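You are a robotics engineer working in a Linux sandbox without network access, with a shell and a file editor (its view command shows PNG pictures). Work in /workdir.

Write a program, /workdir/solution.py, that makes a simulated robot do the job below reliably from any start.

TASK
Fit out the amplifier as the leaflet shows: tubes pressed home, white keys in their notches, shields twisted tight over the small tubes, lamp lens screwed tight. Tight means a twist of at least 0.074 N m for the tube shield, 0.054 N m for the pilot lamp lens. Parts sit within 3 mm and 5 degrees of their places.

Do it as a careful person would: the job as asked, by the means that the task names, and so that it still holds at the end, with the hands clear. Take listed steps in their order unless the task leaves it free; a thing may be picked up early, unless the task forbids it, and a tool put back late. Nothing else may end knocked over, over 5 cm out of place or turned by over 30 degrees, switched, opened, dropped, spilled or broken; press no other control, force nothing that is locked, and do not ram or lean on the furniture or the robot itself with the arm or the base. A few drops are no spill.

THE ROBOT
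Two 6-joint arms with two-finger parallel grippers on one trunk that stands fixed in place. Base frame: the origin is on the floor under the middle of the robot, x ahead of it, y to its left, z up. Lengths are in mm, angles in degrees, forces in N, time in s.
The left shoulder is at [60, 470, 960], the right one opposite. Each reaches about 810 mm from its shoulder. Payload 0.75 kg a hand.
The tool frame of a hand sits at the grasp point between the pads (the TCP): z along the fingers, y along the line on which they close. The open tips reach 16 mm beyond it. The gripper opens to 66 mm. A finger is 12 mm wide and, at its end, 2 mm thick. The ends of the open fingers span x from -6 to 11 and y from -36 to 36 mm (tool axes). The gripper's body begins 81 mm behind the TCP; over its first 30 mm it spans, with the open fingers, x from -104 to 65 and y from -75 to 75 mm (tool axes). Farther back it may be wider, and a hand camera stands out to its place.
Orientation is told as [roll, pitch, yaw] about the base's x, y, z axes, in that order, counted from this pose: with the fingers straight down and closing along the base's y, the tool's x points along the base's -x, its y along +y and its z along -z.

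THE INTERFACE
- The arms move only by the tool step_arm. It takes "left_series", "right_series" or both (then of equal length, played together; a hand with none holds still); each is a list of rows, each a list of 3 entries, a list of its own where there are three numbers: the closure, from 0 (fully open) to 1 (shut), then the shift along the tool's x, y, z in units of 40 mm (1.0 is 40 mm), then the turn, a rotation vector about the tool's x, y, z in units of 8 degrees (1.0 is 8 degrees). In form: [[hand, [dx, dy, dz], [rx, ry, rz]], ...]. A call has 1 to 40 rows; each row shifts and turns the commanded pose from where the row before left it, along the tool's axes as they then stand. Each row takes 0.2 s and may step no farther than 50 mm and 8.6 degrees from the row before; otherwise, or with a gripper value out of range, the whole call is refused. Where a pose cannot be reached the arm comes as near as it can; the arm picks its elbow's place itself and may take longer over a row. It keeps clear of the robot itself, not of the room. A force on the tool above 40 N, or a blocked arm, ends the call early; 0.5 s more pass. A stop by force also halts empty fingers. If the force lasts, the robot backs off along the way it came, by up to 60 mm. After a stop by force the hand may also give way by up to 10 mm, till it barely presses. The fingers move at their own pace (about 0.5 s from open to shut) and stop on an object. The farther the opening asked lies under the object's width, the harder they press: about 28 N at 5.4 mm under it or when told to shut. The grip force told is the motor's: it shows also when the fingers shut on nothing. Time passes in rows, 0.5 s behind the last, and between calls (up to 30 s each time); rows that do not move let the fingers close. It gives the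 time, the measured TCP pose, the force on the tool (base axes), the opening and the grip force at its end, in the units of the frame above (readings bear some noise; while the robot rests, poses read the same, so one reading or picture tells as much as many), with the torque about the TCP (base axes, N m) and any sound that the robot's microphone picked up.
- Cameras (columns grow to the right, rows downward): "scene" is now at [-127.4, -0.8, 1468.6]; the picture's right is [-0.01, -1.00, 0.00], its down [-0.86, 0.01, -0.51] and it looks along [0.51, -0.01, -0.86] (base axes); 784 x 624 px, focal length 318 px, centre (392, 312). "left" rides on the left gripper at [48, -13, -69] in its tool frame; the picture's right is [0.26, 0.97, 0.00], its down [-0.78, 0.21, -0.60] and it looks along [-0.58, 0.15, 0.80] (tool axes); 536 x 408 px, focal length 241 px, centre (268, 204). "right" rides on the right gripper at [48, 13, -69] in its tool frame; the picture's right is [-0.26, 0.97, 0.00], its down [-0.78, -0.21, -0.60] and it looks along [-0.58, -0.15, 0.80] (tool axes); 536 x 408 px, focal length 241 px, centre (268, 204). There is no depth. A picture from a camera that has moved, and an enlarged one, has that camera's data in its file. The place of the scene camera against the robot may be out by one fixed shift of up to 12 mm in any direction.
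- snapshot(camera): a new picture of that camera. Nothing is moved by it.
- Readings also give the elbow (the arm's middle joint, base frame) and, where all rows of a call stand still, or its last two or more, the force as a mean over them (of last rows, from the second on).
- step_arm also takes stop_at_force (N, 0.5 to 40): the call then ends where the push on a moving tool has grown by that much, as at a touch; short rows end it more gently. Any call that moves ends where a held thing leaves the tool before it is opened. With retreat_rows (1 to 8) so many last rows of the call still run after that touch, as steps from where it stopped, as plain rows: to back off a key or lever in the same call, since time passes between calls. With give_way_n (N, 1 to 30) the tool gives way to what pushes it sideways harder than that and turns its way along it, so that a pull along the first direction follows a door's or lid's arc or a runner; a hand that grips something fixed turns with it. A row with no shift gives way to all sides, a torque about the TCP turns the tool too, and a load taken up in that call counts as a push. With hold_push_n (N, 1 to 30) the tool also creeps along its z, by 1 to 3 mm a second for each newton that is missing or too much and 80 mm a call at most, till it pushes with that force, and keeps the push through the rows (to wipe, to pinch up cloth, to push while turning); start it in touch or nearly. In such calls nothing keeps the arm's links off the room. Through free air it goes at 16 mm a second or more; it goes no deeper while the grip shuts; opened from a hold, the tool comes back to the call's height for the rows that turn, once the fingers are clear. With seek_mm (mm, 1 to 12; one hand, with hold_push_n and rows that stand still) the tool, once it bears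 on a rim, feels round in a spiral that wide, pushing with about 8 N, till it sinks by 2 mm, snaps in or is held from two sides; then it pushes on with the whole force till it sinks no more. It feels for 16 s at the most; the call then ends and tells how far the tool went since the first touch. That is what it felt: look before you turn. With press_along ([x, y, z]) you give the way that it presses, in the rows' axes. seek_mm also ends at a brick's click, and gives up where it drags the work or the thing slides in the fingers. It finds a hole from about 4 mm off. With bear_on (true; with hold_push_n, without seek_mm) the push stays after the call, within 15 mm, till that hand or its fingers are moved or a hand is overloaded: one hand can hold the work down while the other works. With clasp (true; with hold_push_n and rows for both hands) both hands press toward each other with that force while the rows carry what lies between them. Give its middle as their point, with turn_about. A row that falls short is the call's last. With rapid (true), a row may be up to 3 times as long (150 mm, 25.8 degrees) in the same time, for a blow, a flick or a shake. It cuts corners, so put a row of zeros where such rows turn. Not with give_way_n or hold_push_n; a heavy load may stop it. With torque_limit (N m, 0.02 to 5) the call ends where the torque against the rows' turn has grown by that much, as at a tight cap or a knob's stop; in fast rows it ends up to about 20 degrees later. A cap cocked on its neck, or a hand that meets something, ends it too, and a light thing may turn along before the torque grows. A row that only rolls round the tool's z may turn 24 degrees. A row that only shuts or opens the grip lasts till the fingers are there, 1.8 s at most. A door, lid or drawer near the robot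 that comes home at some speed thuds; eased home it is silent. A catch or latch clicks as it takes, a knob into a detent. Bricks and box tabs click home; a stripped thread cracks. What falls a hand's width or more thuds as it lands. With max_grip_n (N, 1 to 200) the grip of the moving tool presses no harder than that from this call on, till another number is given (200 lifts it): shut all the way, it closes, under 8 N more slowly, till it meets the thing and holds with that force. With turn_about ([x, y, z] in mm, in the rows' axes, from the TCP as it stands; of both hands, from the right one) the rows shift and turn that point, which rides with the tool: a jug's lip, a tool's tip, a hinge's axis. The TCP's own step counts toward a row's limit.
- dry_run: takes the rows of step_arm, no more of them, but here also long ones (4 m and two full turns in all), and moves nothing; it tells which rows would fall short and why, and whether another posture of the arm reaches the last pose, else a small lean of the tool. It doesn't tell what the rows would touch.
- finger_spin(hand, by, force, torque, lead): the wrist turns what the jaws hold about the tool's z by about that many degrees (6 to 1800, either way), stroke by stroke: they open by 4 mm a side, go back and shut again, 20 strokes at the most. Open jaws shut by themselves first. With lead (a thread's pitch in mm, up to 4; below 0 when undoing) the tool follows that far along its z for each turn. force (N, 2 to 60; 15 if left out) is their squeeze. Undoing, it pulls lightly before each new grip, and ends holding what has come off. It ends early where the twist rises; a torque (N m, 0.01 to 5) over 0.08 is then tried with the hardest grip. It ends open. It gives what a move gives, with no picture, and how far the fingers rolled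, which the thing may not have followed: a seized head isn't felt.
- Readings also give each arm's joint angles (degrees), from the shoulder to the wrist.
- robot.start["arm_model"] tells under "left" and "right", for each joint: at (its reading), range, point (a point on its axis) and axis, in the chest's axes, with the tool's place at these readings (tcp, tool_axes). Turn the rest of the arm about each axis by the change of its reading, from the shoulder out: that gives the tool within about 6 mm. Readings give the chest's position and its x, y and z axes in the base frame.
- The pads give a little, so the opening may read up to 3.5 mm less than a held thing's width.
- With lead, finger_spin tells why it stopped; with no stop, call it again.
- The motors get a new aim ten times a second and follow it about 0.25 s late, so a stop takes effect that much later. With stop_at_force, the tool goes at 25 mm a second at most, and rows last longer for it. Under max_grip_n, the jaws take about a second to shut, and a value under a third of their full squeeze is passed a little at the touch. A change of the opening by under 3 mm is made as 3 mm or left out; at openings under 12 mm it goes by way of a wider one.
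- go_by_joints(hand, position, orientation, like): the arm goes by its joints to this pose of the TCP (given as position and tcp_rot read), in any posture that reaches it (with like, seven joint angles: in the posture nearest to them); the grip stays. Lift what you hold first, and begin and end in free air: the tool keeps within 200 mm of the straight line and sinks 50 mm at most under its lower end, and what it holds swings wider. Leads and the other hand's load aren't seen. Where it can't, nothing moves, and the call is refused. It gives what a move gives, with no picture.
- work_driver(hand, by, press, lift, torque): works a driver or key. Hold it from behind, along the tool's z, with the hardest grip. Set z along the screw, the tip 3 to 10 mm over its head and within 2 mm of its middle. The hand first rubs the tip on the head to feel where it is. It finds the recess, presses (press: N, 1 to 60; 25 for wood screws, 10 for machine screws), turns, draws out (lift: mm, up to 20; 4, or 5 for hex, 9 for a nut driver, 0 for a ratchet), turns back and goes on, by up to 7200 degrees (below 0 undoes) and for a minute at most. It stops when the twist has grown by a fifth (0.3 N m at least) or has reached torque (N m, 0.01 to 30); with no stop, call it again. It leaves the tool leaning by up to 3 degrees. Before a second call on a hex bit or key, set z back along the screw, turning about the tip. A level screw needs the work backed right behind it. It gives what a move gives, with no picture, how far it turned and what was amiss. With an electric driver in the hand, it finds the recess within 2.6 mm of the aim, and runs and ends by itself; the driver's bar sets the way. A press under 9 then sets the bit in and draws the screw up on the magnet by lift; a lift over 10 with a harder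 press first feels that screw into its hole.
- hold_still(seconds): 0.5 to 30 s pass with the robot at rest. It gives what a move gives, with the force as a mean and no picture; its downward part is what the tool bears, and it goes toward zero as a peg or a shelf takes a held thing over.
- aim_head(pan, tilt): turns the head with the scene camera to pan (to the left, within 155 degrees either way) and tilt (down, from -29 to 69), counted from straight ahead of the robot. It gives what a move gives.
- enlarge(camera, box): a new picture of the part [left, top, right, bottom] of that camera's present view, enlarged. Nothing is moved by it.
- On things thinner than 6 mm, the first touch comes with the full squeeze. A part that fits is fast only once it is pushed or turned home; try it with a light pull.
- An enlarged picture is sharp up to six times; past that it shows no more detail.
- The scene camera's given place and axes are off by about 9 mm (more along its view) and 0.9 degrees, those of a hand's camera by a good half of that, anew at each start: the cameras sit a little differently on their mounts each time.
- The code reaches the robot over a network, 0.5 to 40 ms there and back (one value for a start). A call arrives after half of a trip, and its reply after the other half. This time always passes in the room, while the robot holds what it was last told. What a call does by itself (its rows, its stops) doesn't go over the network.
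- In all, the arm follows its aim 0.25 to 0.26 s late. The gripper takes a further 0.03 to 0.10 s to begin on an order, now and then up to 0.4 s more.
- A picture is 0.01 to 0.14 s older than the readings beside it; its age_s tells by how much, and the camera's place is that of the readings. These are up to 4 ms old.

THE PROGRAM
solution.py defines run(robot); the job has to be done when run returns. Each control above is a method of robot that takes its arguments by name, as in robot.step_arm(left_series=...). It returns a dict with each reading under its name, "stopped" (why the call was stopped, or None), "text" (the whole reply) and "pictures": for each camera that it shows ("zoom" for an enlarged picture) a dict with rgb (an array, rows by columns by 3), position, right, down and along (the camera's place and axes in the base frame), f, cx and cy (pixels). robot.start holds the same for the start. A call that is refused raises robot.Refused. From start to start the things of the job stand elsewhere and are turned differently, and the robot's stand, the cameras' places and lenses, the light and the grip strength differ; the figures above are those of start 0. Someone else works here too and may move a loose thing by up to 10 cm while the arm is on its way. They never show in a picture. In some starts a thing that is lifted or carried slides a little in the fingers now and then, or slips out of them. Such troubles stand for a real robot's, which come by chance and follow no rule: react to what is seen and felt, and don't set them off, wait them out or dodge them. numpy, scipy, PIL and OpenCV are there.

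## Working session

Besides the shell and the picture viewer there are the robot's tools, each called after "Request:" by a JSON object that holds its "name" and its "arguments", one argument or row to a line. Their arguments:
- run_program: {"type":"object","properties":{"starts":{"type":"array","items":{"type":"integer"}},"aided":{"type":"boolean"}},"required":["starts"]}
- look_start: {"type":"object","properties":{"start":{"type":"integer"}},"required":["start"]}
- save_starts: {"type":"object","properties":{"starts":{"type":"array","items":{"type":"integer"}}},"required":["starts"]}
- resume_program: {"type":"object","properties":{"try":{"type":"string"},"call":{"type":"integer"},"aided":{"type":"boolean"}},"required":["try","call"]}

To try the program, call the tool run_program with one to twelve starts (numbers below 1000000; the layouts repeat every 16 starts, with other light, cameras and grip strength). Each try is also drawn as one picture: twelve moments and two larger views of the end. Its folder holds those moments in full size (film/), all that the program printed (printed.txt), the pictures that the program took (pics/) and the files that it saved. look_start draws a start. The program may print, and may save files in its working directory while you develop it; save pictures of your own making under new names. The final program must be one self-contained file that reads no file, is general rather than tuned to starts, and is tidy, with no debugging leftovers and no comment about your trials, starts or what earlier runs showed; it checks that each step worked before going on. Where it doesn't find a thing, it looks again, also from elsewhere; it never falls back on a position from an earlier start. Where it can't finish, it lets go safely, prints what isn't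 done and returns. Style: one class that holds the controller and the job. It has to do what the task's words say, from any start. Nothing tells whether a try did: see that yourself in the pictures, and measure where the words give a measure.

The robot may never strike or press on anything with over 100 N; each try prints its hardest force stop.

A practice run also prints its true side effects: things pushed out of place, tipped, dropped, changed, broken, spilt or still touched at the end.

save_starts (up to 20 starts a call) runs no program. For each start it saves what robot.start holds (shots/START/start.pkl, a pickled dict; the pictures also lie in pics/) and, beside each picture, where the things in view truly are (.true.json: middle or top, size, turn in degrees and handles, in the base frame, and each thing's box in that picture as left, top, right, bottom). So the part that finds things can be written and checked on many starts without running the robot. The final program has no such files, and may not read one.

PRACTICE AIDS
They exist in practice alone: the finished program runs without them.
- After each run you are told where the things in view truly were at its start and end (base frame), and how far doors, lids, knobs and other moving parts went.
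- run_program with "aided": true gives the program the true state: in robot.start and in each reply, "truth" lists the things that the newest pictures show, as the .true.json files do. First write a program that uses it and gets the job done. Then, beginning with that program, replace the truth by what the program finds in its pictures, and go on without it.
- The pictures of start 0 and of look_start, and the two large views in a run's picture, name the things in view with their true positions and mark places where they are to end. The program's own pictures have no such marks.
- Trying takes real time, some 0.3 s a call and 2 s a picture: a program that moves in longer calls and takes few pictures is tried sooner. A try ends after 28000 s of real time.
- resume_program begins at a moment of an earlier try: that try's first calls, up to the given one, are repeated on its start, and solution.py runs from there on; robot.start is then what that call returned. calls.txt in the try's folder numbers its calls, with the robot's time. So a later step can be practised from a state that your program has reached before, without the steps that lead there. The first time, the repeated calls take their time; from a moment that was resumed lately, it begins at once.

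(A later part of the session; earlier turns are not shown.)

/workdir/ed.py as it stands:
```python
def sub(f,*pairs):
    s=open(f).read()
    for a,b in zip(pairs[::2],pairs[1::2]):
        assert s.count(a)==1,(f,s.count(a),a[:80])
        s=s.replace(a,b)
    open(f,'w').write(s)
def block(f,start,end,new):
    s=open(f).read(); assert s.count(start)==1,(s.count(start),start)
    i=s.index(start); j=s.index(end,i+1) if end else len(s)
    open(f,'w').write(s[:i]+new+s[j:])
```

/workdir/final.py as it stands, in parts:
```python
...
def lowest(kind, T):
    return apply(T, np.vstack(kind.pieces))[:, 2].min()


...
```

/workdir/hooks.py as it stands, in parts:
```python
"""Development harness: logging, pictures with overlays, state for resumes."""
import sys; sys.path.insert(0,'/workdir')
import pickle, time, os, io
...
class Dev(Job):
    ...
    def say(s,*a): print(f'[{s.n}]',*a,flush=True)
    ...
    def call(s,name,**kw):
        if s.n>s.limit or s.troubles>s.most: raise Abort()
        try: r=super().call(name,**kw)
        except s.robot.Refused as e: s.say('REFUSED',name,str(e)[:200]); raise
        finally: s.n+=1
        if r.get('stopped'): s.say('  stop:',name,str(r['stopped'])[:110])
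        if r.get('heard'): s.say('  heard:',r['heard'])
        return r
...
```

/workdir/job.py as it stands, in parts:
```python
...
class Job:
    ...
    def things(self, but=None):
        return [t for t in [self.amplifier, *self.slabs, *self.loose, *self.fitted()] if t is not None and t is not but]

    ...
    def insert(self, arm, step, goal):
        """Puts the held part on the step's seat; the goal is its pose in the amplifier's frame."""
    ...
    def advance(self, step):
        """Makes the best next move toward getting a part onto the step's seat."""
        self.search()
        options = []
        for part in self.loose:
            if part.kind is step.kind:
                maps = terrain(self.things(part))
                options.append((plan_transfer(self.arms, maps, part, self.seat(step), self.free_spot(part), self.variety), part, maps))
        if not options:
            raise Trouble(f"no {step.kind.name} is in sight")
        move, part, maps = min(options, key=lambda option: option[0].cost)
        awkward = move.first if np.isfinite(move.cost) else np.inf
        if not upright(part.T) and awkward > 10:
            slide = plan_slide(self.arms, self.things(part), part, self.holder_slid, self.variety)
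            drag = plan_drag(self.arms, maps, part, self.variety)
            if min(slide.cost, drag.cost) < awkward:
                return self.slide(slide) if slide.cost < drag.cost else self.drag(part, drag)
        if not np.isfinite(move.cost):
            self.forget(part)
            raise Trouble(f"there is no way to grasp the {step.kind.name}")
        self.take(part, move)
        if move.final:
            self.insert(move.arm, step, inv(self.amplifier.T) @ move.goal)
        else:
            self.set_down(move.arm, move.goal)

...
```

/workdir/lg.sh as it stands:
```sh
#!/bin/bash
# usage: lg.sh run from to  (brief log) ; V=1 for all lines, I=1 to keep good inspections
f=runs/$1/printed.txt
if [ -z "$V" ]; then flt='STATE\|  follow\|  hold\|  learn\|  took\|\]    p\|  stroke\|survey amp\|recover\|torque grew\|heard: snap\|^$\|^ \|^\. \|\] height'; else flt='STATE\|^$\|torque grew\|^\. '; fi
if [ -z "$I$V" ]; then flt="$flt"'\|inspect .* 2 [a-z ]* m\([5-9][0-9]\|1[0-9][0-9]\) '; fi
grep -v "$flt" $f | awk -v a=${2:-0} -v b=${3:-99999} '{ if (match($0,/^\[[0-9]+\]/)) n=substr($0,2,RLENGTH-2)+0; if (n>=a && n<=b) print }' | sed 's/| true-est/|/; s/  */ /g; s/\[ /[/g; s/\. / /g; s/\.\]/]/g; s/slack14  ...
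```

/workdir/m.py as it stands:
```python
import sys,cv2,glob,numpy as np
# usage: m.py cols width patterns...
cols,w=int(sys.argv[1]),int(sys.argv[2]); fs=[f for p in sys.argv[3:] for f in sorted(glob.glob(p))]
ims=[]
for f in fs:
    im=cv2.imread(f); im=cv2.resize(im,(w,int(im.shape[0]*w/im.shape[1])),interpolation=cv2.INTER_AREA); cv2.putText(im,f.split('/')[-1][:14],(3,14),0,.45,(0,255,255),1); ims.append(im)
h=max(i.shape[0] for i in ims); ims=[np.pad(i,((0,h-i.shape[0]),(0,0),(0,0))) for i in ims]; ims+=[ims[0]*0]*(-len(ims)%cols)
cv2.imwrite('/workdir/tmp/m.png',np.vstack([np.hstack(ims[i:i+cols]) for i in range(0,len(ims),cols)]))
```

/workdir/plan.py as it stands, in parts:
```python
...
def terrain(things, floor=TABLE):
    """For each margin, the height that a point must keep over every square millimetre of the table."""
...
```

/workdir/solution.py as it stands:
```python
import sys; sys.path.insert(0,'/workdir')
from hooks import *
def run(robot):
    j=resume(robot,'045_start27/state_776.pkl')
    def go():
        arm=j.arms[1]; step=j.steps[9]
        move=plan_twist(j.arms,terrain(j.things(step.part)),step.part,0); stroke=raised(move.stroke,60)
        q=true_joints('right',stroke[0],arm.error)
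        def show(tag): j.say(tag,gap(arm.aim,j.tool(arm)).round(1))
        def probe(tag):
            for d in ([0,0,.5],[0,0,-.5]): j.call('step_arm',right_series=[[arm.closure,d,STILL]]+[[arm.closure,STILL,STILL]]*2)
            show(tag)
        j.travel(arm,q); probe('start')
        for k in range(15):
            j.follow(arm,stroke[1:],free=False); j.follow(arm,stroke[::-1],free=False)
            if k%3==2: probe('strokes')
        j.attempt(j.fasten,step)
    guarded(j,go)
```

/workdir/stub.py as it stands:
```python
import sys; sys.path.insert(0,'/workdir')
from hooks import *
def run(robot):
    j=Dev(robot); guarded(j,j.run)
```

```bash
cd /workdir && cat > tmp/e2.py <<'E'
import sys; sys.path.insert(0,'/workdir')
from ed import *
sub('job.py','''                maps = terrain(self.things(part))
                options''','''                maps = terrain(self.things(part), min(TABLE, lowest(part.kind, part.T) + 1))
                options''')
sub('hooks.py',"s.say('REFUSED',name,str(e)[:200]); raise","s.say('REFUSED',name,str(e)[:200],np.array(kw.get('like',0)),np.array(kw.get('position',0)),s.now['left_joint angles'],s.now['right_joint angles']); raise")
E
./py tmp/e2.py; cp stub.py solution.py; free -m
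```

```text
               total        used        free      shared  buff/cache   available
Mem:            3984         367        3587          13         263        3616
Swap:              0           0           0
```

Request:
{"name": "run_program", "arguments": {
  "starts": [62,49,50,51,52,53,54,55]
}}

```text
start 62: the program ran to its end; ended at 1566 s after 1075 calls; force stops 0; side effects: none; picture: runs/050_start62/film.png
truly, at the start (base frame, mm): amplifier chassis middle [529.0, -54.0, 801.0], turned -92.0 degrees; power tube middle [440.0, 366.0, 755.0], turned 93.0 degrees; power tube middle [532.0, 247.0, 793.0], turned -145.0 degrees; rectifier tube middle [531.0, 174.0, 787.0], turned -65.0 degrees; small glass tube middle [473.0, 315.0, 779.0], turned -90.0 degrees; small glass tube middle [421.0, 221.0, 750.0], turned 159.0 degrees; small glass tube middle [473.0, 175.0, 779.0], turned -90.0 degrees; tube shield middle [515.0, -389.0, 762.0], turned -146.0 degrees; tube shield middle [431.0, -386.0, 762.0], turned -69.0 degrees; tube shield middle [406.0, -288.0, 754.0], turned 177.0 degrees; pilot lamp lens middle [580.0, -361.0, 749.0], turned 3.0 degrees; tube holder middle [505.0, 245.0, 749.0], turned -90.0 degrees; shield board middle [493.0, -323.0, 744.0], turned -93.0 degrees
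truly, at the end (base frame, mm): amplifier chassis middle [529.0, -54.0, 801.0], turned -92.0 degrees; power tube middle [565.0, -55.0, 841.0], turned -93.0 degrees; power tube middle [567.0, 3.0, 841.0], turned -91.0 degrees; rectifier tube middle [563.0, -113.0, 835.0], turned -92.0 degrees; small glass tube middle [488.0, -78.0, 824.0], turned 102.0 degrees; tube shield middle [490.0, -8.0, 827.0], turned 90.0 degrees; tube shield middle [493.0, 62.0, 827.0], turned 52.0 degrees; tube shield middle [488.0, -78.0, 827.0], turned 90.0 degrees; pilot lamp lens middle [485.0, -163.0, 808.0], turned -29.0 degrees
] w16.8 g27.1
[1037]   stop: step_arm stopped in row 10 (right hand): the torque grew by the amount asked; the commanded pose is now the measured on
[1037]    stroke [-0.4 -0.4  3.4] -45 F[ 0.5 -0.3  3.7] M[-0.11, 0.06, -0.11] w17.8 g26.3
[1047]   stop: step_arm stopped in row 3 (right hand): the torque grew by the amount asked; the commanded pose is now the measured one
[1047]    stroke [-0.1 -0.5  0.6] -2 F[2.6 2.1 6.6] M[-0.16, 0.1, -0.13] w17.8 g24.7
[1048]   turned 1127 True
[1050] STATE review tube shield 1 t=1541 cpu=202
[1057] height tube shield 1 -0.0 m0.57/154 
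[1057] STATE review tube shield 2 t=1548 cpu=203
[1061] height tube shield 2 0.1 m0.55/154 
[1061] STATE review tube shield 3 t=1552 cpu=203
[1065] height tube shield 3 0.0 m0.55/154 
[1065] STATE review pilot lamp lens t=1556 cpu=204
[1071] height pilot lamp lens 1.2 m0.54/129 
[1071] STATE park  t=1561 cpu=205
[1071] STATE park  t=1561 cpu=205
The amplifier is fitted out.
[1075] END t 1566.3 cpu 205 troubles 1 []
.                                                                                                                                                                                                                                                                                                                                                                                                                                                                                                                                                                                                                                                                                                                                                                                                                                                                                                                                                                                                                                                                                                                                                                                                                                                                                                                                                                                                                                                                                                                                                            .

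start 49: the program ran to its end; ended at 1711 s after 1185 calls; force stops 0; side effects: none; picture: runs/050_start49/film.png
truly, at the start (base frame, mm): amplifier chassis middle [520.0, -65.0, 801.0], turned -90.0 degrees; power tube middle [532.0, 314.0, 793.0], turned -50.0 degrees; power tube middle [411.0, 273.0, 754.0], turned 166.0 degrees; rectifier tube middle [448.0, 124.0, 755.0], turned 80.0 degrees; small glass tube middle [581.0, 233.0, 750.0], turned -92.0 degrees; small glass tube middle [473.0, 245.0, 779.0], turned -90.0 degrees; small glass tube middle [473.0, 369.0, 750.0], turned -163.0 degrees; tube shield middle [463.0, -256.0, 759.0], turned 134.0 degrees; tube shield middle [495.0, -456.0, 759.0], turned -112.0 degrees; tube shield middle [322.0, -450.0, 754.0], turned -176.0 degrees; pilot lamp lens middle [477.0, -320.0, 758.0], turned 70.0 degrees; tube holder middle [505.0, 245.0, 749.0], turned -90.0 degrees; shield board middle [505.0, -355.0, 744.0], turned -90.0 degrees; red patch lead middle [642.0, 280.0, 748.0]
truly, at the end (base frame, mm): amplifier chassis middle [520.0, -65.0, 801.0], turned -90.0 degrees; power tube middle [556.0, -7.0, 841.0], turned -89.0 degrees; power tube middle [556.0, -65.0, 841.0], turned -90.0 degrees; rectifier tube middle [556.0, -123.0, 835.0], turned -90.0 degrees; small glass tube middle [480.0, -90.0, 824.0], turned -157.0 degrees; tube shield middle [480.0, -90.0, 827.0], turned 47.0 degrees; tube shield middle [480.0, -20.0, 827.0], turned 104.0 degrees; tube shield middle [480.0, 50.0, 827.0], turned -12.0 degrees; pilot lamp lens middle [480.0, -175.0, 808.0], turned 71.0 degrees
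] w17.8 g29.5
[1144]   stop: step_arm stopped in row 4 (right hand): the torque grew by the amount asked; the commanded pose is now the measured one
[1144]    stroke [-0.5 -0.1  1.4] -16 F[0.3 0.  3.7] M[-0.12, 0.0, -0.11] w16.8 g29.8
[1159]   stop: step_arm stopped in row 6 (right hand): the torque grew by the amount asked; the commanded pose is now the measured one
[1159]    stroke [-1.2 -0.4 -1.3] -18 F[1.4 1.1 5.3] M[-0.13, 0.14, -0.08] w16.8 g29.8
[1160]   turned 1115 True
[1162] STATE review tube shield 1 t=1686 cpu=247
[1169] height tube shield 1 -0.1 m0.49/156 
[1169] STATE review tube shield 2 t=1693 cpu=248
[1173] height tube shield 2 -0.2 m0.49/152 
[1173] STATE review tube shield 3 t=1697 cpu=249
[1177] height tube shield 3 -1.0 m0.60/154 
[1177] STATE review pilot lamp lens t=1701 cpu=250
[1181] height pilot lamp lens 0.7 m0.62/129 
[1181] STATE park  t=1705 cpu=251
[1181] STATE park  t=1705 cpu=251
The amplifier is fitted out.
[1185] END t 1710.8 cpu 251 troubles 1 []
.                                                                                                                                                                                                                                                                                                                                                                                                                                                                                                                                                                                                                                                                                                                                                                                                                                                                                                                                                                                                                                                                                                                                                                                                                                                                                                                                                                                                                                                          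                                                                                                  .

start 50: the program ran to its end; ended at 1328 s after 915 calls; force stops 0; side effects: none; picture: runs/050_start50/film.png
truly, at the start (base frame, mm): amplifier chassis middle [520.0, -15.0, 801.0], turned -90.0 degrees; power tube middle [531.0, 364.0, 793.0], turned -50.0 degrees; power tube middle [532.0, 297.0, 793.0], turned -145.0 degrees; rectifier tube middle [531.0, 224.0, 787.0], turned -65.0 degrees; small glass tube middle [447.0, 423.0, 750.0], turned 104.0 degrees; small glass tube middle [473.0, 295.0, 779.0], turned -90.0 degrees; small glass tube middle [464.0, 177.0, 750.0], turned -96.0 degrees; tube shield middle [547.0, -314.0, 762.0], turned -108.0 degrees; tube shield middle [474.0, -269.0, 763.0], turned -141.0 degrees; tube shield middle [355.0, -186.0, 754.0], turned 141.0 degrees; pilot lamp lens middle [488.0, -208.0, 749.0], turned -52.0 degrees; tube holder middle [505.0, 295.0, 749.0], turned -90.0 degrees; shield board middle [505.0, -305.0, 744.0], turned -90.0 degrees; red patch lead middle [642.0, 330.0, 748.0]; red plug middle [621.0, 436.0, 751.0], turned 0.0 degrees
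truly, at the end (base frame, mm): amplifier chassis middle [520.0, -15.0, 801.0], turned -90.0 degrees; power tube middle [556.0, -15.0, 841.0], turned -90.0 degrees; power tube middle [556.0, 43.0, 841.0], turned -89.0 degrees; rectifier tube middle [556.0, -73.0, 835.0], turned -91.0 degrees; small glass tube middle [480.0, -40.0, 824.0], turned 156.0 degrees; tube shield middle [480.0, -40.0, 827.0], turned 66.0 degrees; tube shield middle [480.0, 100.0, 827.0], turned 165.0 degrees; tube shield middle [480.0, 30.0, 827.0], turned -49.0 degrees; pilot lamp lens middle [480.0, -125.0, 808.0], turned -65.0 degrees
 -0.07, -0.02] w16.8 g25.0
[874]   stop: step_arm stopped in row 25 (right hand): the torque grew by the amount asked; the commanded pose is now the measured on
[874]    stroke [ 0.3 -0.3  1.4] -120 F[4.6 4.6 5.7] M[-0.07, 0.09, -0.06] w17.8 g24.4
[888]   stop: step_arm stopped in row 5 (right hand): the torque grew by the amount asked; the commanded pose is now the measured one
[888]    stroke [-1.9 -1.  -2.7] -18 F[1.2 0.6 4.8] M[-0.01, -0.02, -0.13] w16.9 g24.7
[889]   turned 1098 True
[891] STATE review tube shield 1 t=1303 cpu=145
[898] height tube shield 1 -0.6 m0.49/155 
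[898] STATE review tube shield 2 t=1310 cpu=146
[902] height tube shield 2 -0.9 m0.50/155 
[902] STATE review tube shield 3 t=1314 cpu=147
[907] height tube shield 3 -0.1 m0.59/157 
[907] STATE review pilot lamp lens t=1319 cpu=147
[911] height pilot lamp lens 0.8 m0.56/129 
[911] STATE park  t=1323 cpu=148
[911] STATE park  t=1323 cpu=148
The amplifier is fitted out.
[915] END t 1328.4 cpu 148 troubles 1 []
.                                                                                                                                                                                                                                                                                                                                                                                                                                                                                                                                                                                                                                                                                                                                                                                                                                                                                                                                                                                                                                                                                                                                                                                                                                                                                                                                                                                                                                                                                                                                                            .

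start 51: the program ran to its end; ended at 1979 s after 1486 calls; force stops 0; side effects: none; picture: runs/050_start51/film.png
truly, at the start (base frame, mm): amplifier chassis middle [570.0, 35.0, 801.0], turned -90.0 degrees; power tube middle [582.0, 414.0, 793.0], turned -50.0 degrees; power tube middle [582.0, 346.0, 793.0], turned -145.0 degrees; rectifier tube middle [582.0, 216.0, 779.0], turned 60.0 degrees; small glass tube middle [523.0, 415.0, 779.0], turned -90.0 degrees; small glass tube middle [481.0, 332.0, 750.0], turned 171.0 degrees; small glass tube middle [527.0, 227.0, 750.0], turned -89.0 degrees; tube shield middle [632.0, -193.0, 754.0], turned -18.0 degrees; tube shield middle [503.0, -210.0, 762.0], turned 103.0 degrees; tube shield middle [558.0, -245.0, 763.0], turned -115.0 degrees; pilot lamp lens middle [530.0, -348.0, 758.0], turned 141.0 degrees; tube holder middle [555.0, 345.0, 749.0], turned -90.0 degrees; red patch lead middle [692.0, 380.0, 748.0]; red plug middle [671.0, 486.0, 751.0], turned 0.0 degrees; grey cable mat middle [730.0, 405.0, 742.0], turned -90.0 degrees; red plug middle [711.0, 486.0, 751.0], turned 0.0 degrees
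truly, at the end (base frame, mm): amplifier chassis middle [570.0, 35.0, 801.0], turned -90.0 degrees; power tube middle [606.0, 35.0, 841.0], turned -90.0 degrees; power tube middle [606.0, 93.0, 841.0], turned -91.0 degrees; rectifier tube middle [606.0, -23.0, 835.0], turned -92.0 degrees; small glass tube middle [530.0, 10.0, 824.0], turned 121.0 degrees; small glass tube middle [530.0, 80.0, 824.0], turned 165.0 degrees; tube shield middle [530.0, 10.0, 827.0], turned -163.0 degrees; tube shield middle [530.0, 80.0, 827.0], turned 83.0 degrees; tube shield middle [530.0, 150.0, 828.0], turned -110.0 degrees; pilot lamp lens middle [530.0, -75.0, 808.0], turned 142.0 degrees
all tube 1 t=1727 cpu=247
[1271] survey amp [566.6  51.4] 1.1 [array([556., 362.]), array([ 540., -254.])]
[1283] inspect [634. 500. 751.] 2 small tube m8 l24 [642. 483. 750.] tilt86 REJECT 
[1315] inspect [637. 394. 751.] 2 small tube m10 l27 [640. 410. 748.] tilt89 REJECT 
Trouble: no small tube is in sight
[1457] recover
[1459] STATE survey  t=1951 cpu=300
[1464] survey amp [566.6  51.4] 1.1 [array([556., 362.]), array([ 540., -254.])]
[1464] STATE review tube shield 1 t=1954 cpu=302
[1469] height tube shield 1 1.2 m0.64/155 
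[1469] STATE review tube shield 2 t=1961 cpu=303
[1473] height tube shield 2 -0.6 m0.61/151 
[1473] STATE review tube shield 3 t=1965 cpu=304
[1477] height tube shield 3 -1.2 m0.58/152 
[1477] STATE review pilot lamp lens t=1969 cpu=304
[1481] height pilot lamp lens -0.8 m0.62/128 
[1481] STATE park  t=1972 cpu=305
[1486] STATE park  t=1979 cpu=305
Not done: small tube 1, tube shield 1
[1486] END t 1979.2 cpu 305 troubles 3 ['small tube 1', 'tube shield 1']
.                                                                                                                                                                                                                                                                                                                                                                                                                                                                                                                                                                                                                                                                                                                                                                                                                                                                                                                                                                                                                                                                                                                                                                                                                                                                                                                                                                                                                                                                                                                                                            .

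start 52: the program ran to its end; ended at 1328 s after 930 calls; force stops 0; side effects: none; picture: runs/050_start52/film.png
truly, at the start (base frame, mm): amplifier chassis middle [578.0, 38.0, 801.0], turned -91.0 degrees; power tube middle [582.0, 413.0, 793.0], turned -50.0 degrees; power tube middle [582.0, 346.0, 793.0], turned -145.0 degrees; rectifier tube middle [581.0, 274.0, 787.0], turned -65.0 degrees; small glass tube middle [482.0, 372.0, 750.0], turned 96.0 degrees; small glass tube middle [484.0, 464.0, 750.0], turned 66.0 degrees; small glass tube middle [480.0, 268.0, 750.0], turned -173.0 degrees; tube shield middle [423.0, -424.0, 754.0], turned 35.0 degrees; tube shield middle [505.0, -286.0, 762.0], turned -72.0 degrees; tube shield middle [593.0, -203.0, 763.0], turned 2.0 degrees; pilot lamp lens middle [517.0, -182.0, 758.0], turned 158.0 degrees; tube holder middle [555.0, 345.0, 749.0], turned -90.0 degrees
truly, at the end (base frame, mm): amplifier chassis middle [578.0, 37.0, 801.0], turned -91.0 degrees; power tube middle [614.0, 37.0, 841.0], turned -90.0 degrees; power tube middle [615.0, 95.0, 841.0], turned -91.0 degrees; rectifier tube middle [613.0, -21.0, 835.0], turned -91.0 degrees; tube shield middle [540.0, 153.0, 827.0], turned -168.0 degrees; tube shield middle [539.0, 83.0, 827.0], turned 106.0 degrees; tube shield middle [537.0, 13.0, 827.0], turned -175.0 degrees; pilot lamp lens middle [536.0, -72.0, 808.0], turned 47.0 degrees
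 0.05, 0.07] w16.7 g25.1
[892]   stop: step_arm stopped in row 6 (right hand): the torque grew by the amount asked; the commanded pose is now the measured one
[892]    stroke [ 0.4 -0.4  0.7] -19 F[-0.9 -0.4 -0.5] M[0.05, -0.15, -0.16] w16.9 g25.2
[902]   stop: step_arm stopped in row 7 (right hand): the torque grew by the amount asked; the commanded pose is now the measured one
[902]    stroke [ 0.1 -1.6 -2.5] -21 F[-0.3  1.2 -0.2] M[0.07, -0.15, -0.16] w16.9 g24.8
[903]   turned 1252 True
[905] STATE review tube shield 1 t=1302 cpu=160
[913] height tube shield 1 0.1 m0.60/155 
[913] STATE review tube shield 2 t=1310 cpu=161
[917] height tube shield 2 0.1 m0.59/153 
[917] STATE review tube shield 3 t=1314 cpu=162
[921] height tube shield 3 -1.0 m0.50/151 
[921] STATE review pilot lamp lens t=1318 cpu=162
[927] height pilot lamp lens 0.0 m0.54/129 
[927] STATE park  t=1324 cpu=163
[927] STATE park  t=1324 cpu=163
The amplifier is fitted out.
[930] END t 1328.3 cpu 163 troubles 1 []
.                                                                                                                                                                                                                                                                                                                                                                                                                                                                                                                                                                                                                                                                                                                                                                                                                                                                                                                                                                                                                                                                                                                                                                                                                                                                                                                                                                                                                                                          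                                                                                                  .

start 53: the program ran to its end; ended at 1208 s after 851 calls; force stops 0; side effects: none; picture: runs/050_start53/film.png
truly, at the start (base frame, mm): amplifier chassis middle [570.0, 85.0, 801.0], turned -90.0 degrees; power tube middle [575.0, 459.0, 793.0], turned -50.0 degrees; power tube middle [575.0, 392.0, 793.0], turned -145.0 degrees; rectifier tube middle [574.0, 320.0, 787.0], turned -65.0 degrees; small glass tube middle [440.0, 505.0, 751.0], turned -33.0 degrees; small glass tube middle [466.0, 436.0, 750.0], turned 135.0 degrees; small glass tube middle [516.0, 321.0, 779.0], turned -90.0 degrees; tube shield middle [502.0, -131.0, 763.0], turned -100.0 degrees; tube shield middle [579.0, -100.0, 754.0], turned 84.0 degrees; tube shield middle [520.0, -280.0, 763.0], turned 70.0 degrees; pilot lamp lens middle [618.0, -299.0, 749.0], turned -34.0 degrees; shield board middle [555.0, -205.0, 744.0], turned -90.0 degrees
truly, at the end (base frame, mm): amplifier chassis middle [569.0, 85.0, 801.0], turned -90.0 degrees; power tube middle [606.0, 142.0, 841.0], turned -90.0 degrees; power tube middle [605.0, 84.0, 841.0], turned -90.0 degrees; rectifier tube middle [605.0, 26.0, 835.0], turned -91.0 degrees; small glass tube middle [529.0, 60.0, 824.0], turned -167.0 degrees; tube shield middle [530.0, 130.0, 827.0], turned 119.0 degrees; tube shield middle [529.0, 60.0, 827.0], turned -12.0 degrees; tube shield middle [530.0, 200.0, 827.0], turned 76.0 degrees; pilot lamp lens middle [529.0, -25.0, 808.0], turned 47.0 degrees
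0.12, 0.13] w16.8 g23.2
[809]   stop: step_arm stopped in row 5 (right hand): the torque grew by the amount asked; the commanded pose is now the measured one
[809]    stroke [ 0.1 -1.2 -1.7] -22 F[-0.7 -0.2 -1. ] M[0.11, -0.22, -0.1] w16.8 g23.1
[820]   stop: step_arm stopped in row 7 (right hand): the torque grew by the amount asked; the commanded pose is now the measured one
[820]    stroke [ 0.1 -1.8 -1.6] -22 F[-4.8 -3.3 -0.2] M[0.11, -0.21, -0.14] w16.8 g22.3
[821]   turned 1127 True
[823] STATE review tube shield 1 t=1178 cpu=128
[831] height tube shield 1 -0.3 m0.56/157 
[831] STATE review tube shield 2 t=1187 cpu=129
[835] height tube shield 2 -0.5 m0.64/154 
[835] STATE review tube shield 3 t=1191 cpu=130
[839] height tube shield 3 0.2 m0.62/159 
[839] STATE review pilot lamp lens t=1195 cpu=131
[846] height pilot lamp lens -0.7 m0.63/129 
[846] STATE park  t=1202 cpu=132
[851] STATE park  t=1208 cpu=132
The amplifier is fitted out.
[851] END t 1208.3 cpu 132 troubles 2 []
.                                                                                                                                                                                                                                                                                                                                                                                                                                                                                                                                                                                                                                                                                                                                                                                                                                                                                                                                                                                                                                                                                                                                                                                                                                                                                                                                                                                                                                                          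                                                                                                  .

start 54: the program ran to its end; ended at 442 s after 344 calls; force stops 3, the hardest at 40 N; side effects: amp octal1 on the floor; picture: runs/050_start54/film.png
truly, at the start (base frame, mm): amplifier chassis middle [570.0, -65.0, 801.0], turned -90.0 degrees; power tube middle [582.0, 313.0, 793.0], turned -50.0 degrees; power tube middle [582.0, 246.0, 793.0], turned -145.0 degrees; rectifier tube middle [561.0, 116.0, 755.0], turned -96.0 degrees; small glass tube middle [475.0, 224.0, 750.0], turned 158.0 degrees; small glass tube middle [633.0, 145.0, 750.0], turned -111.0 degrees; small glass tube middle [478.0, 172.0, 750.0], turned -100.0 degrees; tube shield middle [537.0, -418.0, 763.0], turned 65.0 degrees; tube shield middle [509.0, -258.0, 760.0], turned 40.0 degrees; tube shield middle [626.0, -391.0, 761.0], turned -101.0 degrees; pilot lamp lens middle [538.0, -384.0, 758.0], turned -173.0 degrees; tube holder middle [555.0, 245.0, 749.0], turned -90.0 degrees; shield board middle [555.0, -355.0, 744.0], turned -90.0 degrees; red patch lead middle [692.0, 280.0, 748.0]; red plug middle [671.0, 386.0, 751.0], turned 0.0 degrees
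truly, at the end (base frame, mm): amplifier chassis middle [570.0, -65.0, 801.0], turned -90.0 degrees; power tube middle [606.0, -7.0, 841.0], turned -91.0 degrees; rectifier tube middle [561.0, 116.0, 755.0], turned -96.0 degrees; small glass tube middle [475.0, 224.0, 750.0], turned 158.0 degrees; small glass tube middle [633.0, 145.0, 750.0], turned -111.0 degrees; small glass tube middle [478.0, 172.0, 750.0], turned -100.0 degrees; tube shield middle [537.0, -418.0, 763.0], turned 65.0 degrees; tube shield middle [509.0, -258.0, 760.0], turned 40.0 degrees; tube shield middle [626.0, -391.0, 761.0], turned -101.0 degrees; pilot lamp lens middle [538.0, -384.0, 758.0], turned -173.0 degrees; tube holder middle [555.0, 245.0, 749.0], turned -90.0 degrees; shield board middle [555.0, -355.0, 744.0], turned -90.0 degrees; red patch lead middle [692.0, 280.0, 748.0]; amplifier leaflet middle [810.0, -69.0, 873.0], turned -92.0 degrees
attempt
    move(*arguments) if worked else self.recover()
                                    ~~~~~~~~~~~~^^
  File "/workdir/hooks.py", line 41, in recover
    def recover(s): s.troubles+=1; s.say('recover'); s.goal=None; super().recover()
                                                                  ~~~~~~~~~~~~~~~^^
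  File "/workdir/job.py", line 704, in recover
    self.set_down(arm, plan_rest(arm, terrain(self.things(arm.part)), self.free_spot(arm.part)))
    ~~~~~~~~~~~~~^^^^^^^^^^^^^^^^^^^^^^^^^^^^^^^^^^^^^^^^^^^^^^^^^^^^^^^^^^^^^^^^^^^^^^^^^^^^^^^
  File "/workdir/job.py", line 512, in set_down
    self.forget(part)
    ~~~~~~~~~~~^^^^^^
  File "/workdir/job.py", line 372, in forget
    self.loose.remove(part)
    ~~~~~~~~~~~~~~~~~^^^^^^
ValueError: list.remove(x): x not in list

[344] END t 442.5 cpu 95 troubles 4 ['right power tube', 'rectifier tube', 'small tube 1', 'small tube 2', 'small tube 3', 'tube shield 1', 'tube shield 2', 'tube shield 3', 'pilot lamp lens']
.                                                                                                                                                                                                                                                                                                                                                                                                                                                                                                                                                                                                                                                                                                                                                                                                                                                                                                                                                                                                                                                                                                                                                                                                                                                                                                                                                                                                                                                                                                                                                            .

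start 55: the program ran to its end; ended at 1784 s after 1285 calls; force stops 0; side effects: none; picture: runs/050_start55/film.png
truly, at the start (base frame, mm): amplifier chassis middle [570.0, -65.0, 801.0], turned -90.0 degrees; power tube middle [581.0, 314.0, 793.0], turned -50.0 degrees; power tube middle [582.0, 247.0, 793.0], turned -145.0 degrees; rectifier tube middle [637.0, 171.0, 755.0], turned -17.0 degrees; small glass tube middle [523.0, 315.0, 779.0], turned -90.0 degrees; small glass tube middle [482.0, 335.0, 750.0], turned -9.0 degrees; small glass tube middle [473.0, 200.0, 750.0], turned 146.0 degrees; tube shield middle [480.0, -265.0, 753.0], turned 164.0 degrees; tube shield middle [512.0, -346.0, 763.0], turned 59.0 degrees; tube shield middle [622.0, -310.0, 761.0], turned -70.0 degrees; pilot lamp lens middle [536.0, -396.0, 758.0], turned -149.0 degrees
truly, at the end (base frame, mm): amplifier chassis middle [570.0, -65.0, 801.0], turned -90.0 degrees; power tube middle [606.0, -7.0, 841.0], turned -91.0 degrees; power tube middle [606.0, -65.0, 841.0], turned -90.0 degrees; rectifier tube middle [606.0, -123.0, 835.0], turned -90.0 degrees; small glass tube middle [530.0, -90.0, 824.0], turned -111.0 degrees; tube shield middle [530.0, -20.0, 827.0], turned 65.0 degrees; tube shield middle [530.0, 50.0, 827.0], turned 101.0 degrees; tube shield middle [530.0, -90.0, 827.0], turned 84.0 degrees; pilot lamp lens middle [530.0, -175.0, 808.0], turned -154.0 degrees
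w17.5 g26.0
[1241]   stop: step_arm stopped in row 24 (right hand): the torque grew by the amount asked; the commanded pose is now the measured on
[1241]    stroke [-0.3 -0.5  1.2] -113 F[5.2 5.3 6.4] M[-0.09, 0.18, -0.15] w17.0 g22.8
[1258]   stop: step_arm stopped in row 8 (right hand): the torque grew by the amount asked; the commanded pose is now the measured one
[1258]    stroke [-0.2 -0.2 -0.9] -29 F[4.3 1.6 5.2] M[-0.13, 0.16, -0.06] w17.0 g22.6
[1259]   turned 1102 True
[1261] STATE review tube shield 1 t=1760 cpu=265
[1268] height tube shield 1 -1.6 m0.49/152 
[1268] STATE review tube shield 2 t=1767 cpu=266
[1272] height tube shield 2 -0.0 m0.53/152 
[1272] STATE review tube shield 3 t=1770 cpu=266
[1277] height tube shield 3 -0.1 m0.62/155 
[1277] STATE review pilot lamp lens t=1775 cpu=267
[1281] height pilot lamp lens 0.5 m0.60/128 
[1281] STATE park  t=1779 cpu=268
[1281] STATE park  t=1779 cpu=268
The amplifier is fitted out.
[1285] END t 1784.4 cpu 268 troubles 1 []
.                                                                                                                                                                                                                                                                                                                                                                                                                                                                                                                                                                                                                                                                                                                                                                                                                                                                                                                                                                                                                                                                                                                                                                                                                                                                                                                                                                                                                                                          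                                                                                                  .
```

```bash
cd /workdir; V=1 W=190 ./lg.sh 050_start54 130 345 | grep -v "inspect .* 2 [a-z ]* m\([5-9][0-9]\|1[0-9][0-9]\) " | head -120
```

```text
[178] inspect [583 241 793] 3 power m78 [580 241 788] tilt0 key 124 True 
[210] inspect [478 168 751] 3 small m57 l45 [474 168 748] tilt93 
[225] take power left cost 4/5 depth4 beta50 -> seat
[230] follow m0.35/69 [1 1 -0.3] 
[232] follow m0.37/184 [-1.2 -1.2 -0.7] 
[235] took F[3.7 -2.1 -0.5] M[0.06, -0.05, 0.08] w27.2 g33.3 [-0.5 0.2 -0.6 0 0.2 -0.2]
[241] hold 40 47 47 17 [1.4 -0.6 0.9 -0.4 -0.1 0.1] 
[241] learn left m0.00 n0 None
[243] hold 41 41 41 15 [-0.4 -0.3 0.2 -0.5 0.1 -0.8] 
[243] learn left m0.70 n90 None
[250] p0 [-0.6 1.1 1.1 0.1 0.3 0.2] F[-6 6.5 -0.6] M[-0.07, 0.05, -0.04] w26.9 g32.7
[251] heard: snap
[251] p8 [-0.1 0.8 -1.2 -0.2 0.3 0.4] F[1.5 -1.2 9.9] M[-0.09, 0.22, -0.17] w26.9 g32.5
[252] p0 [-0.7 1.4 -0.7 -0.1 0.6 0.6] F[-4.5 6.5 -6.6] M[-0.19, -0.13, -0.25] w26.9 g32.5
[260] check_key [0.2 -0 0 0 0 -1.8] True 
[260] take power left cost 3/12 depth11 beta70 -> seat
[268] follow m0.34/25 [0.9 -0.1 0.1] 
[270] follow m0.34/204 [0.8 -1 -0 ] 
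[274] took F[2.4 0.4 -1.3] M[0.03, 0.07, -0.05] w27.2 g33.1 [-0 0 -2.4 0.1 0.3 -0.1]
[282] hold 41 42 41 19 [-0.4 -0.4 0.2 -1.2 0.4 0.1] 
[282] learn left m0.00 n0 None
[284] hold 31 33 28 19 [-0.2 -0.1 0.3 -0.6 0.2 -0.1] 
[284] learn left m0.58 n101 None
[289] p0 [1.5 -1.1 4.9 -0.5 0.1 0.1] F[-3.6 3.8 0.8] M[-0.06, -0.04, -0.13] w27.2 g33.2
[290] p8 [3.4 -3 4.8 -1.3 -0.1 0.3] F[-5.1 4.1 11.1] M[0.11, 0.16, 0.11] w27.2 g32.8
[291] p6 [0.8 -0.7 9.5 -0.7 0.1 2.4] F[-8.6 13.2 5.7] M[-0.07, 0.0, -0.09] w26.9 g33.0
[295] hold 45 50 50 21 [0.3 -0.4 -0.4 -0.4 0 -2.7] 
[295] learn left m0.00 n0 None
[297] hold 35 25 24 19 [0.5 0.3 0.1 0.5 -0.6 1 ] 
[297] learn left m0.68 n88 None
[304] p0 [0.1 -0.6 4.6 -0.2 0.2 0 ] F[-2.6 2.3 -0.1] M[-0.04, 0.01, -0.02] w26.9 g33.0
[305] p8 [0.2 -1.2 4.3 -0.6 0.3 0.1] F[-2.4 2.2 7.8] M[0.07, 0.07, 0.09] w26.9 g33.3
[306] p6 [-0.7 0.7 9.6 -0.8 0.4 2 ] F[-2.4 3.7 3.3] M[-0.1, 0.01, -0.12] w26.9 g33.4
[310] hold 39 45 44 22 [0.4 -0.2 0 -0.2 -0.3 -0.8] 
[310] learn left m0.00 n0 None
[312] hold 33 36 35 20 [-0 -0 0 0.1 0 -0.1] 
[312] learn left m0.59 n38 None
[319] p0 [2 -3 16.7 -1.1 -0.5 -0 ] F[-4.2 4.9 2.4] M[-0.02, 0.05, 0.0] w26.9 g32.7
[320] p8 [0.7 -4.3 16 -1.6 0.2 0 ] F[-5.1 7 3.9] M[0.05, -0.03, -0.02] w26.9 g32.7
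[321] stop: step_arm stopped in row 2 (left hand): it sank and bears again, or is held from two sides; the commanded pose is now th
[321] seek 3 [0.4 -3.2 10.4 -2.2 0 0.3]
Trouble: the right power does not go onto its seat
[322] recover
[323] stop: go_by_joints stopped (left hand): the force on the tool passed its limit at 40 N (the readings are from after the stop); th
Trouble: the arm was stopped on its way
[323] recover
[324] stop: go_by_joints stopped (left hand): the force on the tool passed its limit at 40 N (the readings are from after the stop); th
Trouble: the arm was stopped on its way
[324] recover
[325] stop: go_by_joints stopped (left hand): the force on the tool passed its limit at 40 N (the readings are from after the stop); th
Trouble: the arm was stopped on its way
[332] survey amp [573.5 -69.3] -0.4 [array([554., 241]), array([551., -359])]
[332] take power left cost 0/12 depth2 beta40 -> stand
[333] heard: thud
[337] follow m0.00/124 [0 -6.4 0.1] 
Trouble: the power is no longer where it was
[337] recover
[341] hold -35 -24 -26 10 [-12.5 3.5 -2.9 0.5 3.7 -2.1] 
[344] CRASH ~~~~~~~~~~~~~~~^^^^^^^^^
 File "/workdir/job.py", line 710, in attempt
 move(*arguments) if worked else self.recover()
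 ~~~~~~~~~~~~^^
 File "/workdir/hooks.py", line 41, in recover
 def recover(s): s.troubles+=1; s.say('recover'); s.goal=None; super().recover()
 ~~~~~~~~~~~~~~~^^
 File "/workdir/job.py", line 704, in recover
 self.set_down(arm, plan_rest(arm, terrain(self.things(arm.part)), self.free_spot(arm.part)))
 ~~~~~~~~~~~~~^^^^^^^^^^^^^^^^^^^^^^^^^^^^^^^^^^^^^^^^^^^^^^^^^^^^^^^^^^^^^^^^^^^^^^^^^^^^^^^
 File "/workdir/job.py", line 512, in set_down
 self.forget(part)
 ~~~~~~~~~~~^^^^^^
 File "/workdir/job.py", line 372, in forget
 self.loose.remove(part)
 ~~~~~~~~~~~~~~~~~^^^^^^
ValueError: list.remove(x): x not in list
[344] END t 442.5 cpu 95 troubles 4 ['right power tube', 'rectifier tube', 'small 1', 'small tube 2', 'small tube 3', 'tube shield 1', 'tube shield 2', 'tube shield 3', 'pilot lamp lens']
```

```bash
cd /workdir && W=170 ./lg.sh 050_start51 0 1300 | head -70
```

```text
[128] inspect [568 233 779] 5 rectifier m86 [569 233 779] tilt23 key 108 False 
[248] inspect [505 240 768] 3 small m53 l76 [516 243 750] tilt91 
[248] take power left cost 1/2 depth1 beta30 -> seat
[285] check_key [0.1 0.2 -0 0 0 -0.9] True 
[285] take power left cost 0/1 depth4 beta50 -> seat
[320] check_key [0.1 0 -0 0 0 -0.6] True 
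[320] take rectifier left cost 2/17 depth2 beta40 -> stand
[366] inspect [368 1 778] 3 rectifier m114 [368 0 777] tilt0 key 58 True 
[366] take rectifier left cost 7/11 depth9 beta60 -> seat
[405] check_key [0.1 -0 -0.1 0 0 -3.2] True 
[405] take small left cost 0/0 depth0 beta10 -> seat
[436] take small left cost 18/33 END depth10 beta90 cam^ -> lie
[472] take small left cost 2/2 depth8 beta70 -> seat
[509] slide left cost 10 [28.6 0 0 ]
[534] slid [18 0.3 0.4 -0.7 -0.2 -0.2]
[546] take small left cost 4/4 depth9 beta80 -> seat
[589] stop: step_arm stopped in row 2 (left hand): it sank and bears again, or is held from two sides; the commanded pose is now th
[589] seek 6 [3.6 0.1 1.7 0.5 0.1 0 ]
[595] take shield right cost 2/16 depth6 beta70 -> stand
[635] take shield left cost 0/2 depth0 beta10 -> seat
[658] heard: pop
[667] take shield right cost 4/7 depth7 beta80 -> seat
[729] tighten shield 2 left 120 tilt30
[753] turned 115 True
[755] take shield right cost 7/23 depth4 beta130 -> lie
[790] take shield left cost 1/3 depth4 beta50 -> seat
[849] tighten shield 3 left 80 tilt40
[870] turned 89 True
[872] take lens right cost 4/5 depth2 beta20 -> seat
[899] stop: step_arm stopped in row 2 (right hand): it sank and bears again, or is held from two sides; the commanded pose is now t
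[899] seek 16 [2.1 2.1 0.9 0.1 -1 -0.3]
[912] tighten pilot lamp lens right 110 tilt20
[972] turned 1132 True
Trouble: the small 1 is not on its seat
[1029] inspect [518 165 824] 2 shield m4 l2 [498 177 795] tilt90 REJECT 
[1048] inspect [631 488 754] 2 small m9 l21 [642 514 749] tilt94 REJECT 
[1089] inspect [636 391 752] 2 rectifier m22 [656 380 782] tilt26 REJECT 
Trouble: no small is in sight
[1283] inspect [634 500 751] 2 small m8 l24 [642 483 750] tilt86 REJECT 
```

```bash
cd /workdir && ls runs/050_start54 | tr '\n' ' ' | cut -c1-1500; ./py m.py 3 520 'runs/050_start54/o024[13]_align*' 'runs/050_start54/o02[89]*_align*' 'runs/050_start54/o031*_align*' 'runs/050_start54/o0341_hold*'
```

```text
calls.txt film film.png hold_241.pkl hold_243.pkl hold_282.pkl hold_284.pkl hold_295.pkl hold_297.pkl hold_310.pkl hold_312.pkl hold_341.pkl inspect_114.pkl inspect_125.pkl inspect_140.pkl inspect_156.pkl inspect_178.pkl inspect_190.pkl inspect_210.pkl inspect_225.pkl inspect_83.pkl inspect_99.pkl moves.pkl o0010_survey.jpg o0071_survey.jpg o0083_inspect.jpg o0099_inspect.jpg o0114_inspect.jpg o0125_inspect.jpg o0140_inspect.jpg o0156_inspect.jpg o0178_inspect.jpg o0190_inspect.jpg o0210_inspect.jpg o0225_inspect.jpg o0230_follow.jpg o0232_follow.jpg o0241_align.jpg o0241_hold.jpg o0243_align.jpg o0243_hold.jpg o0268_follow.jpg o0270_follow.jpg o0282_align.jpg o0282_hold.jpg o0284_align.jpg o0284_hold.jpg o0295_align.jpg o0295_hold.jpg o0297_align.jpg o0297_hold.jpg o0310_align.jpg o0310_hold.jpg o0312_align.jpg o0312_hold.jpg o0332_survey.jpg o0337_follow.jpg o0341_hold.jpg pics printed.txt solution.py state_0.pkl state_260.pkl state_325.pkl state_332.pkl state_64.pkl 
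```

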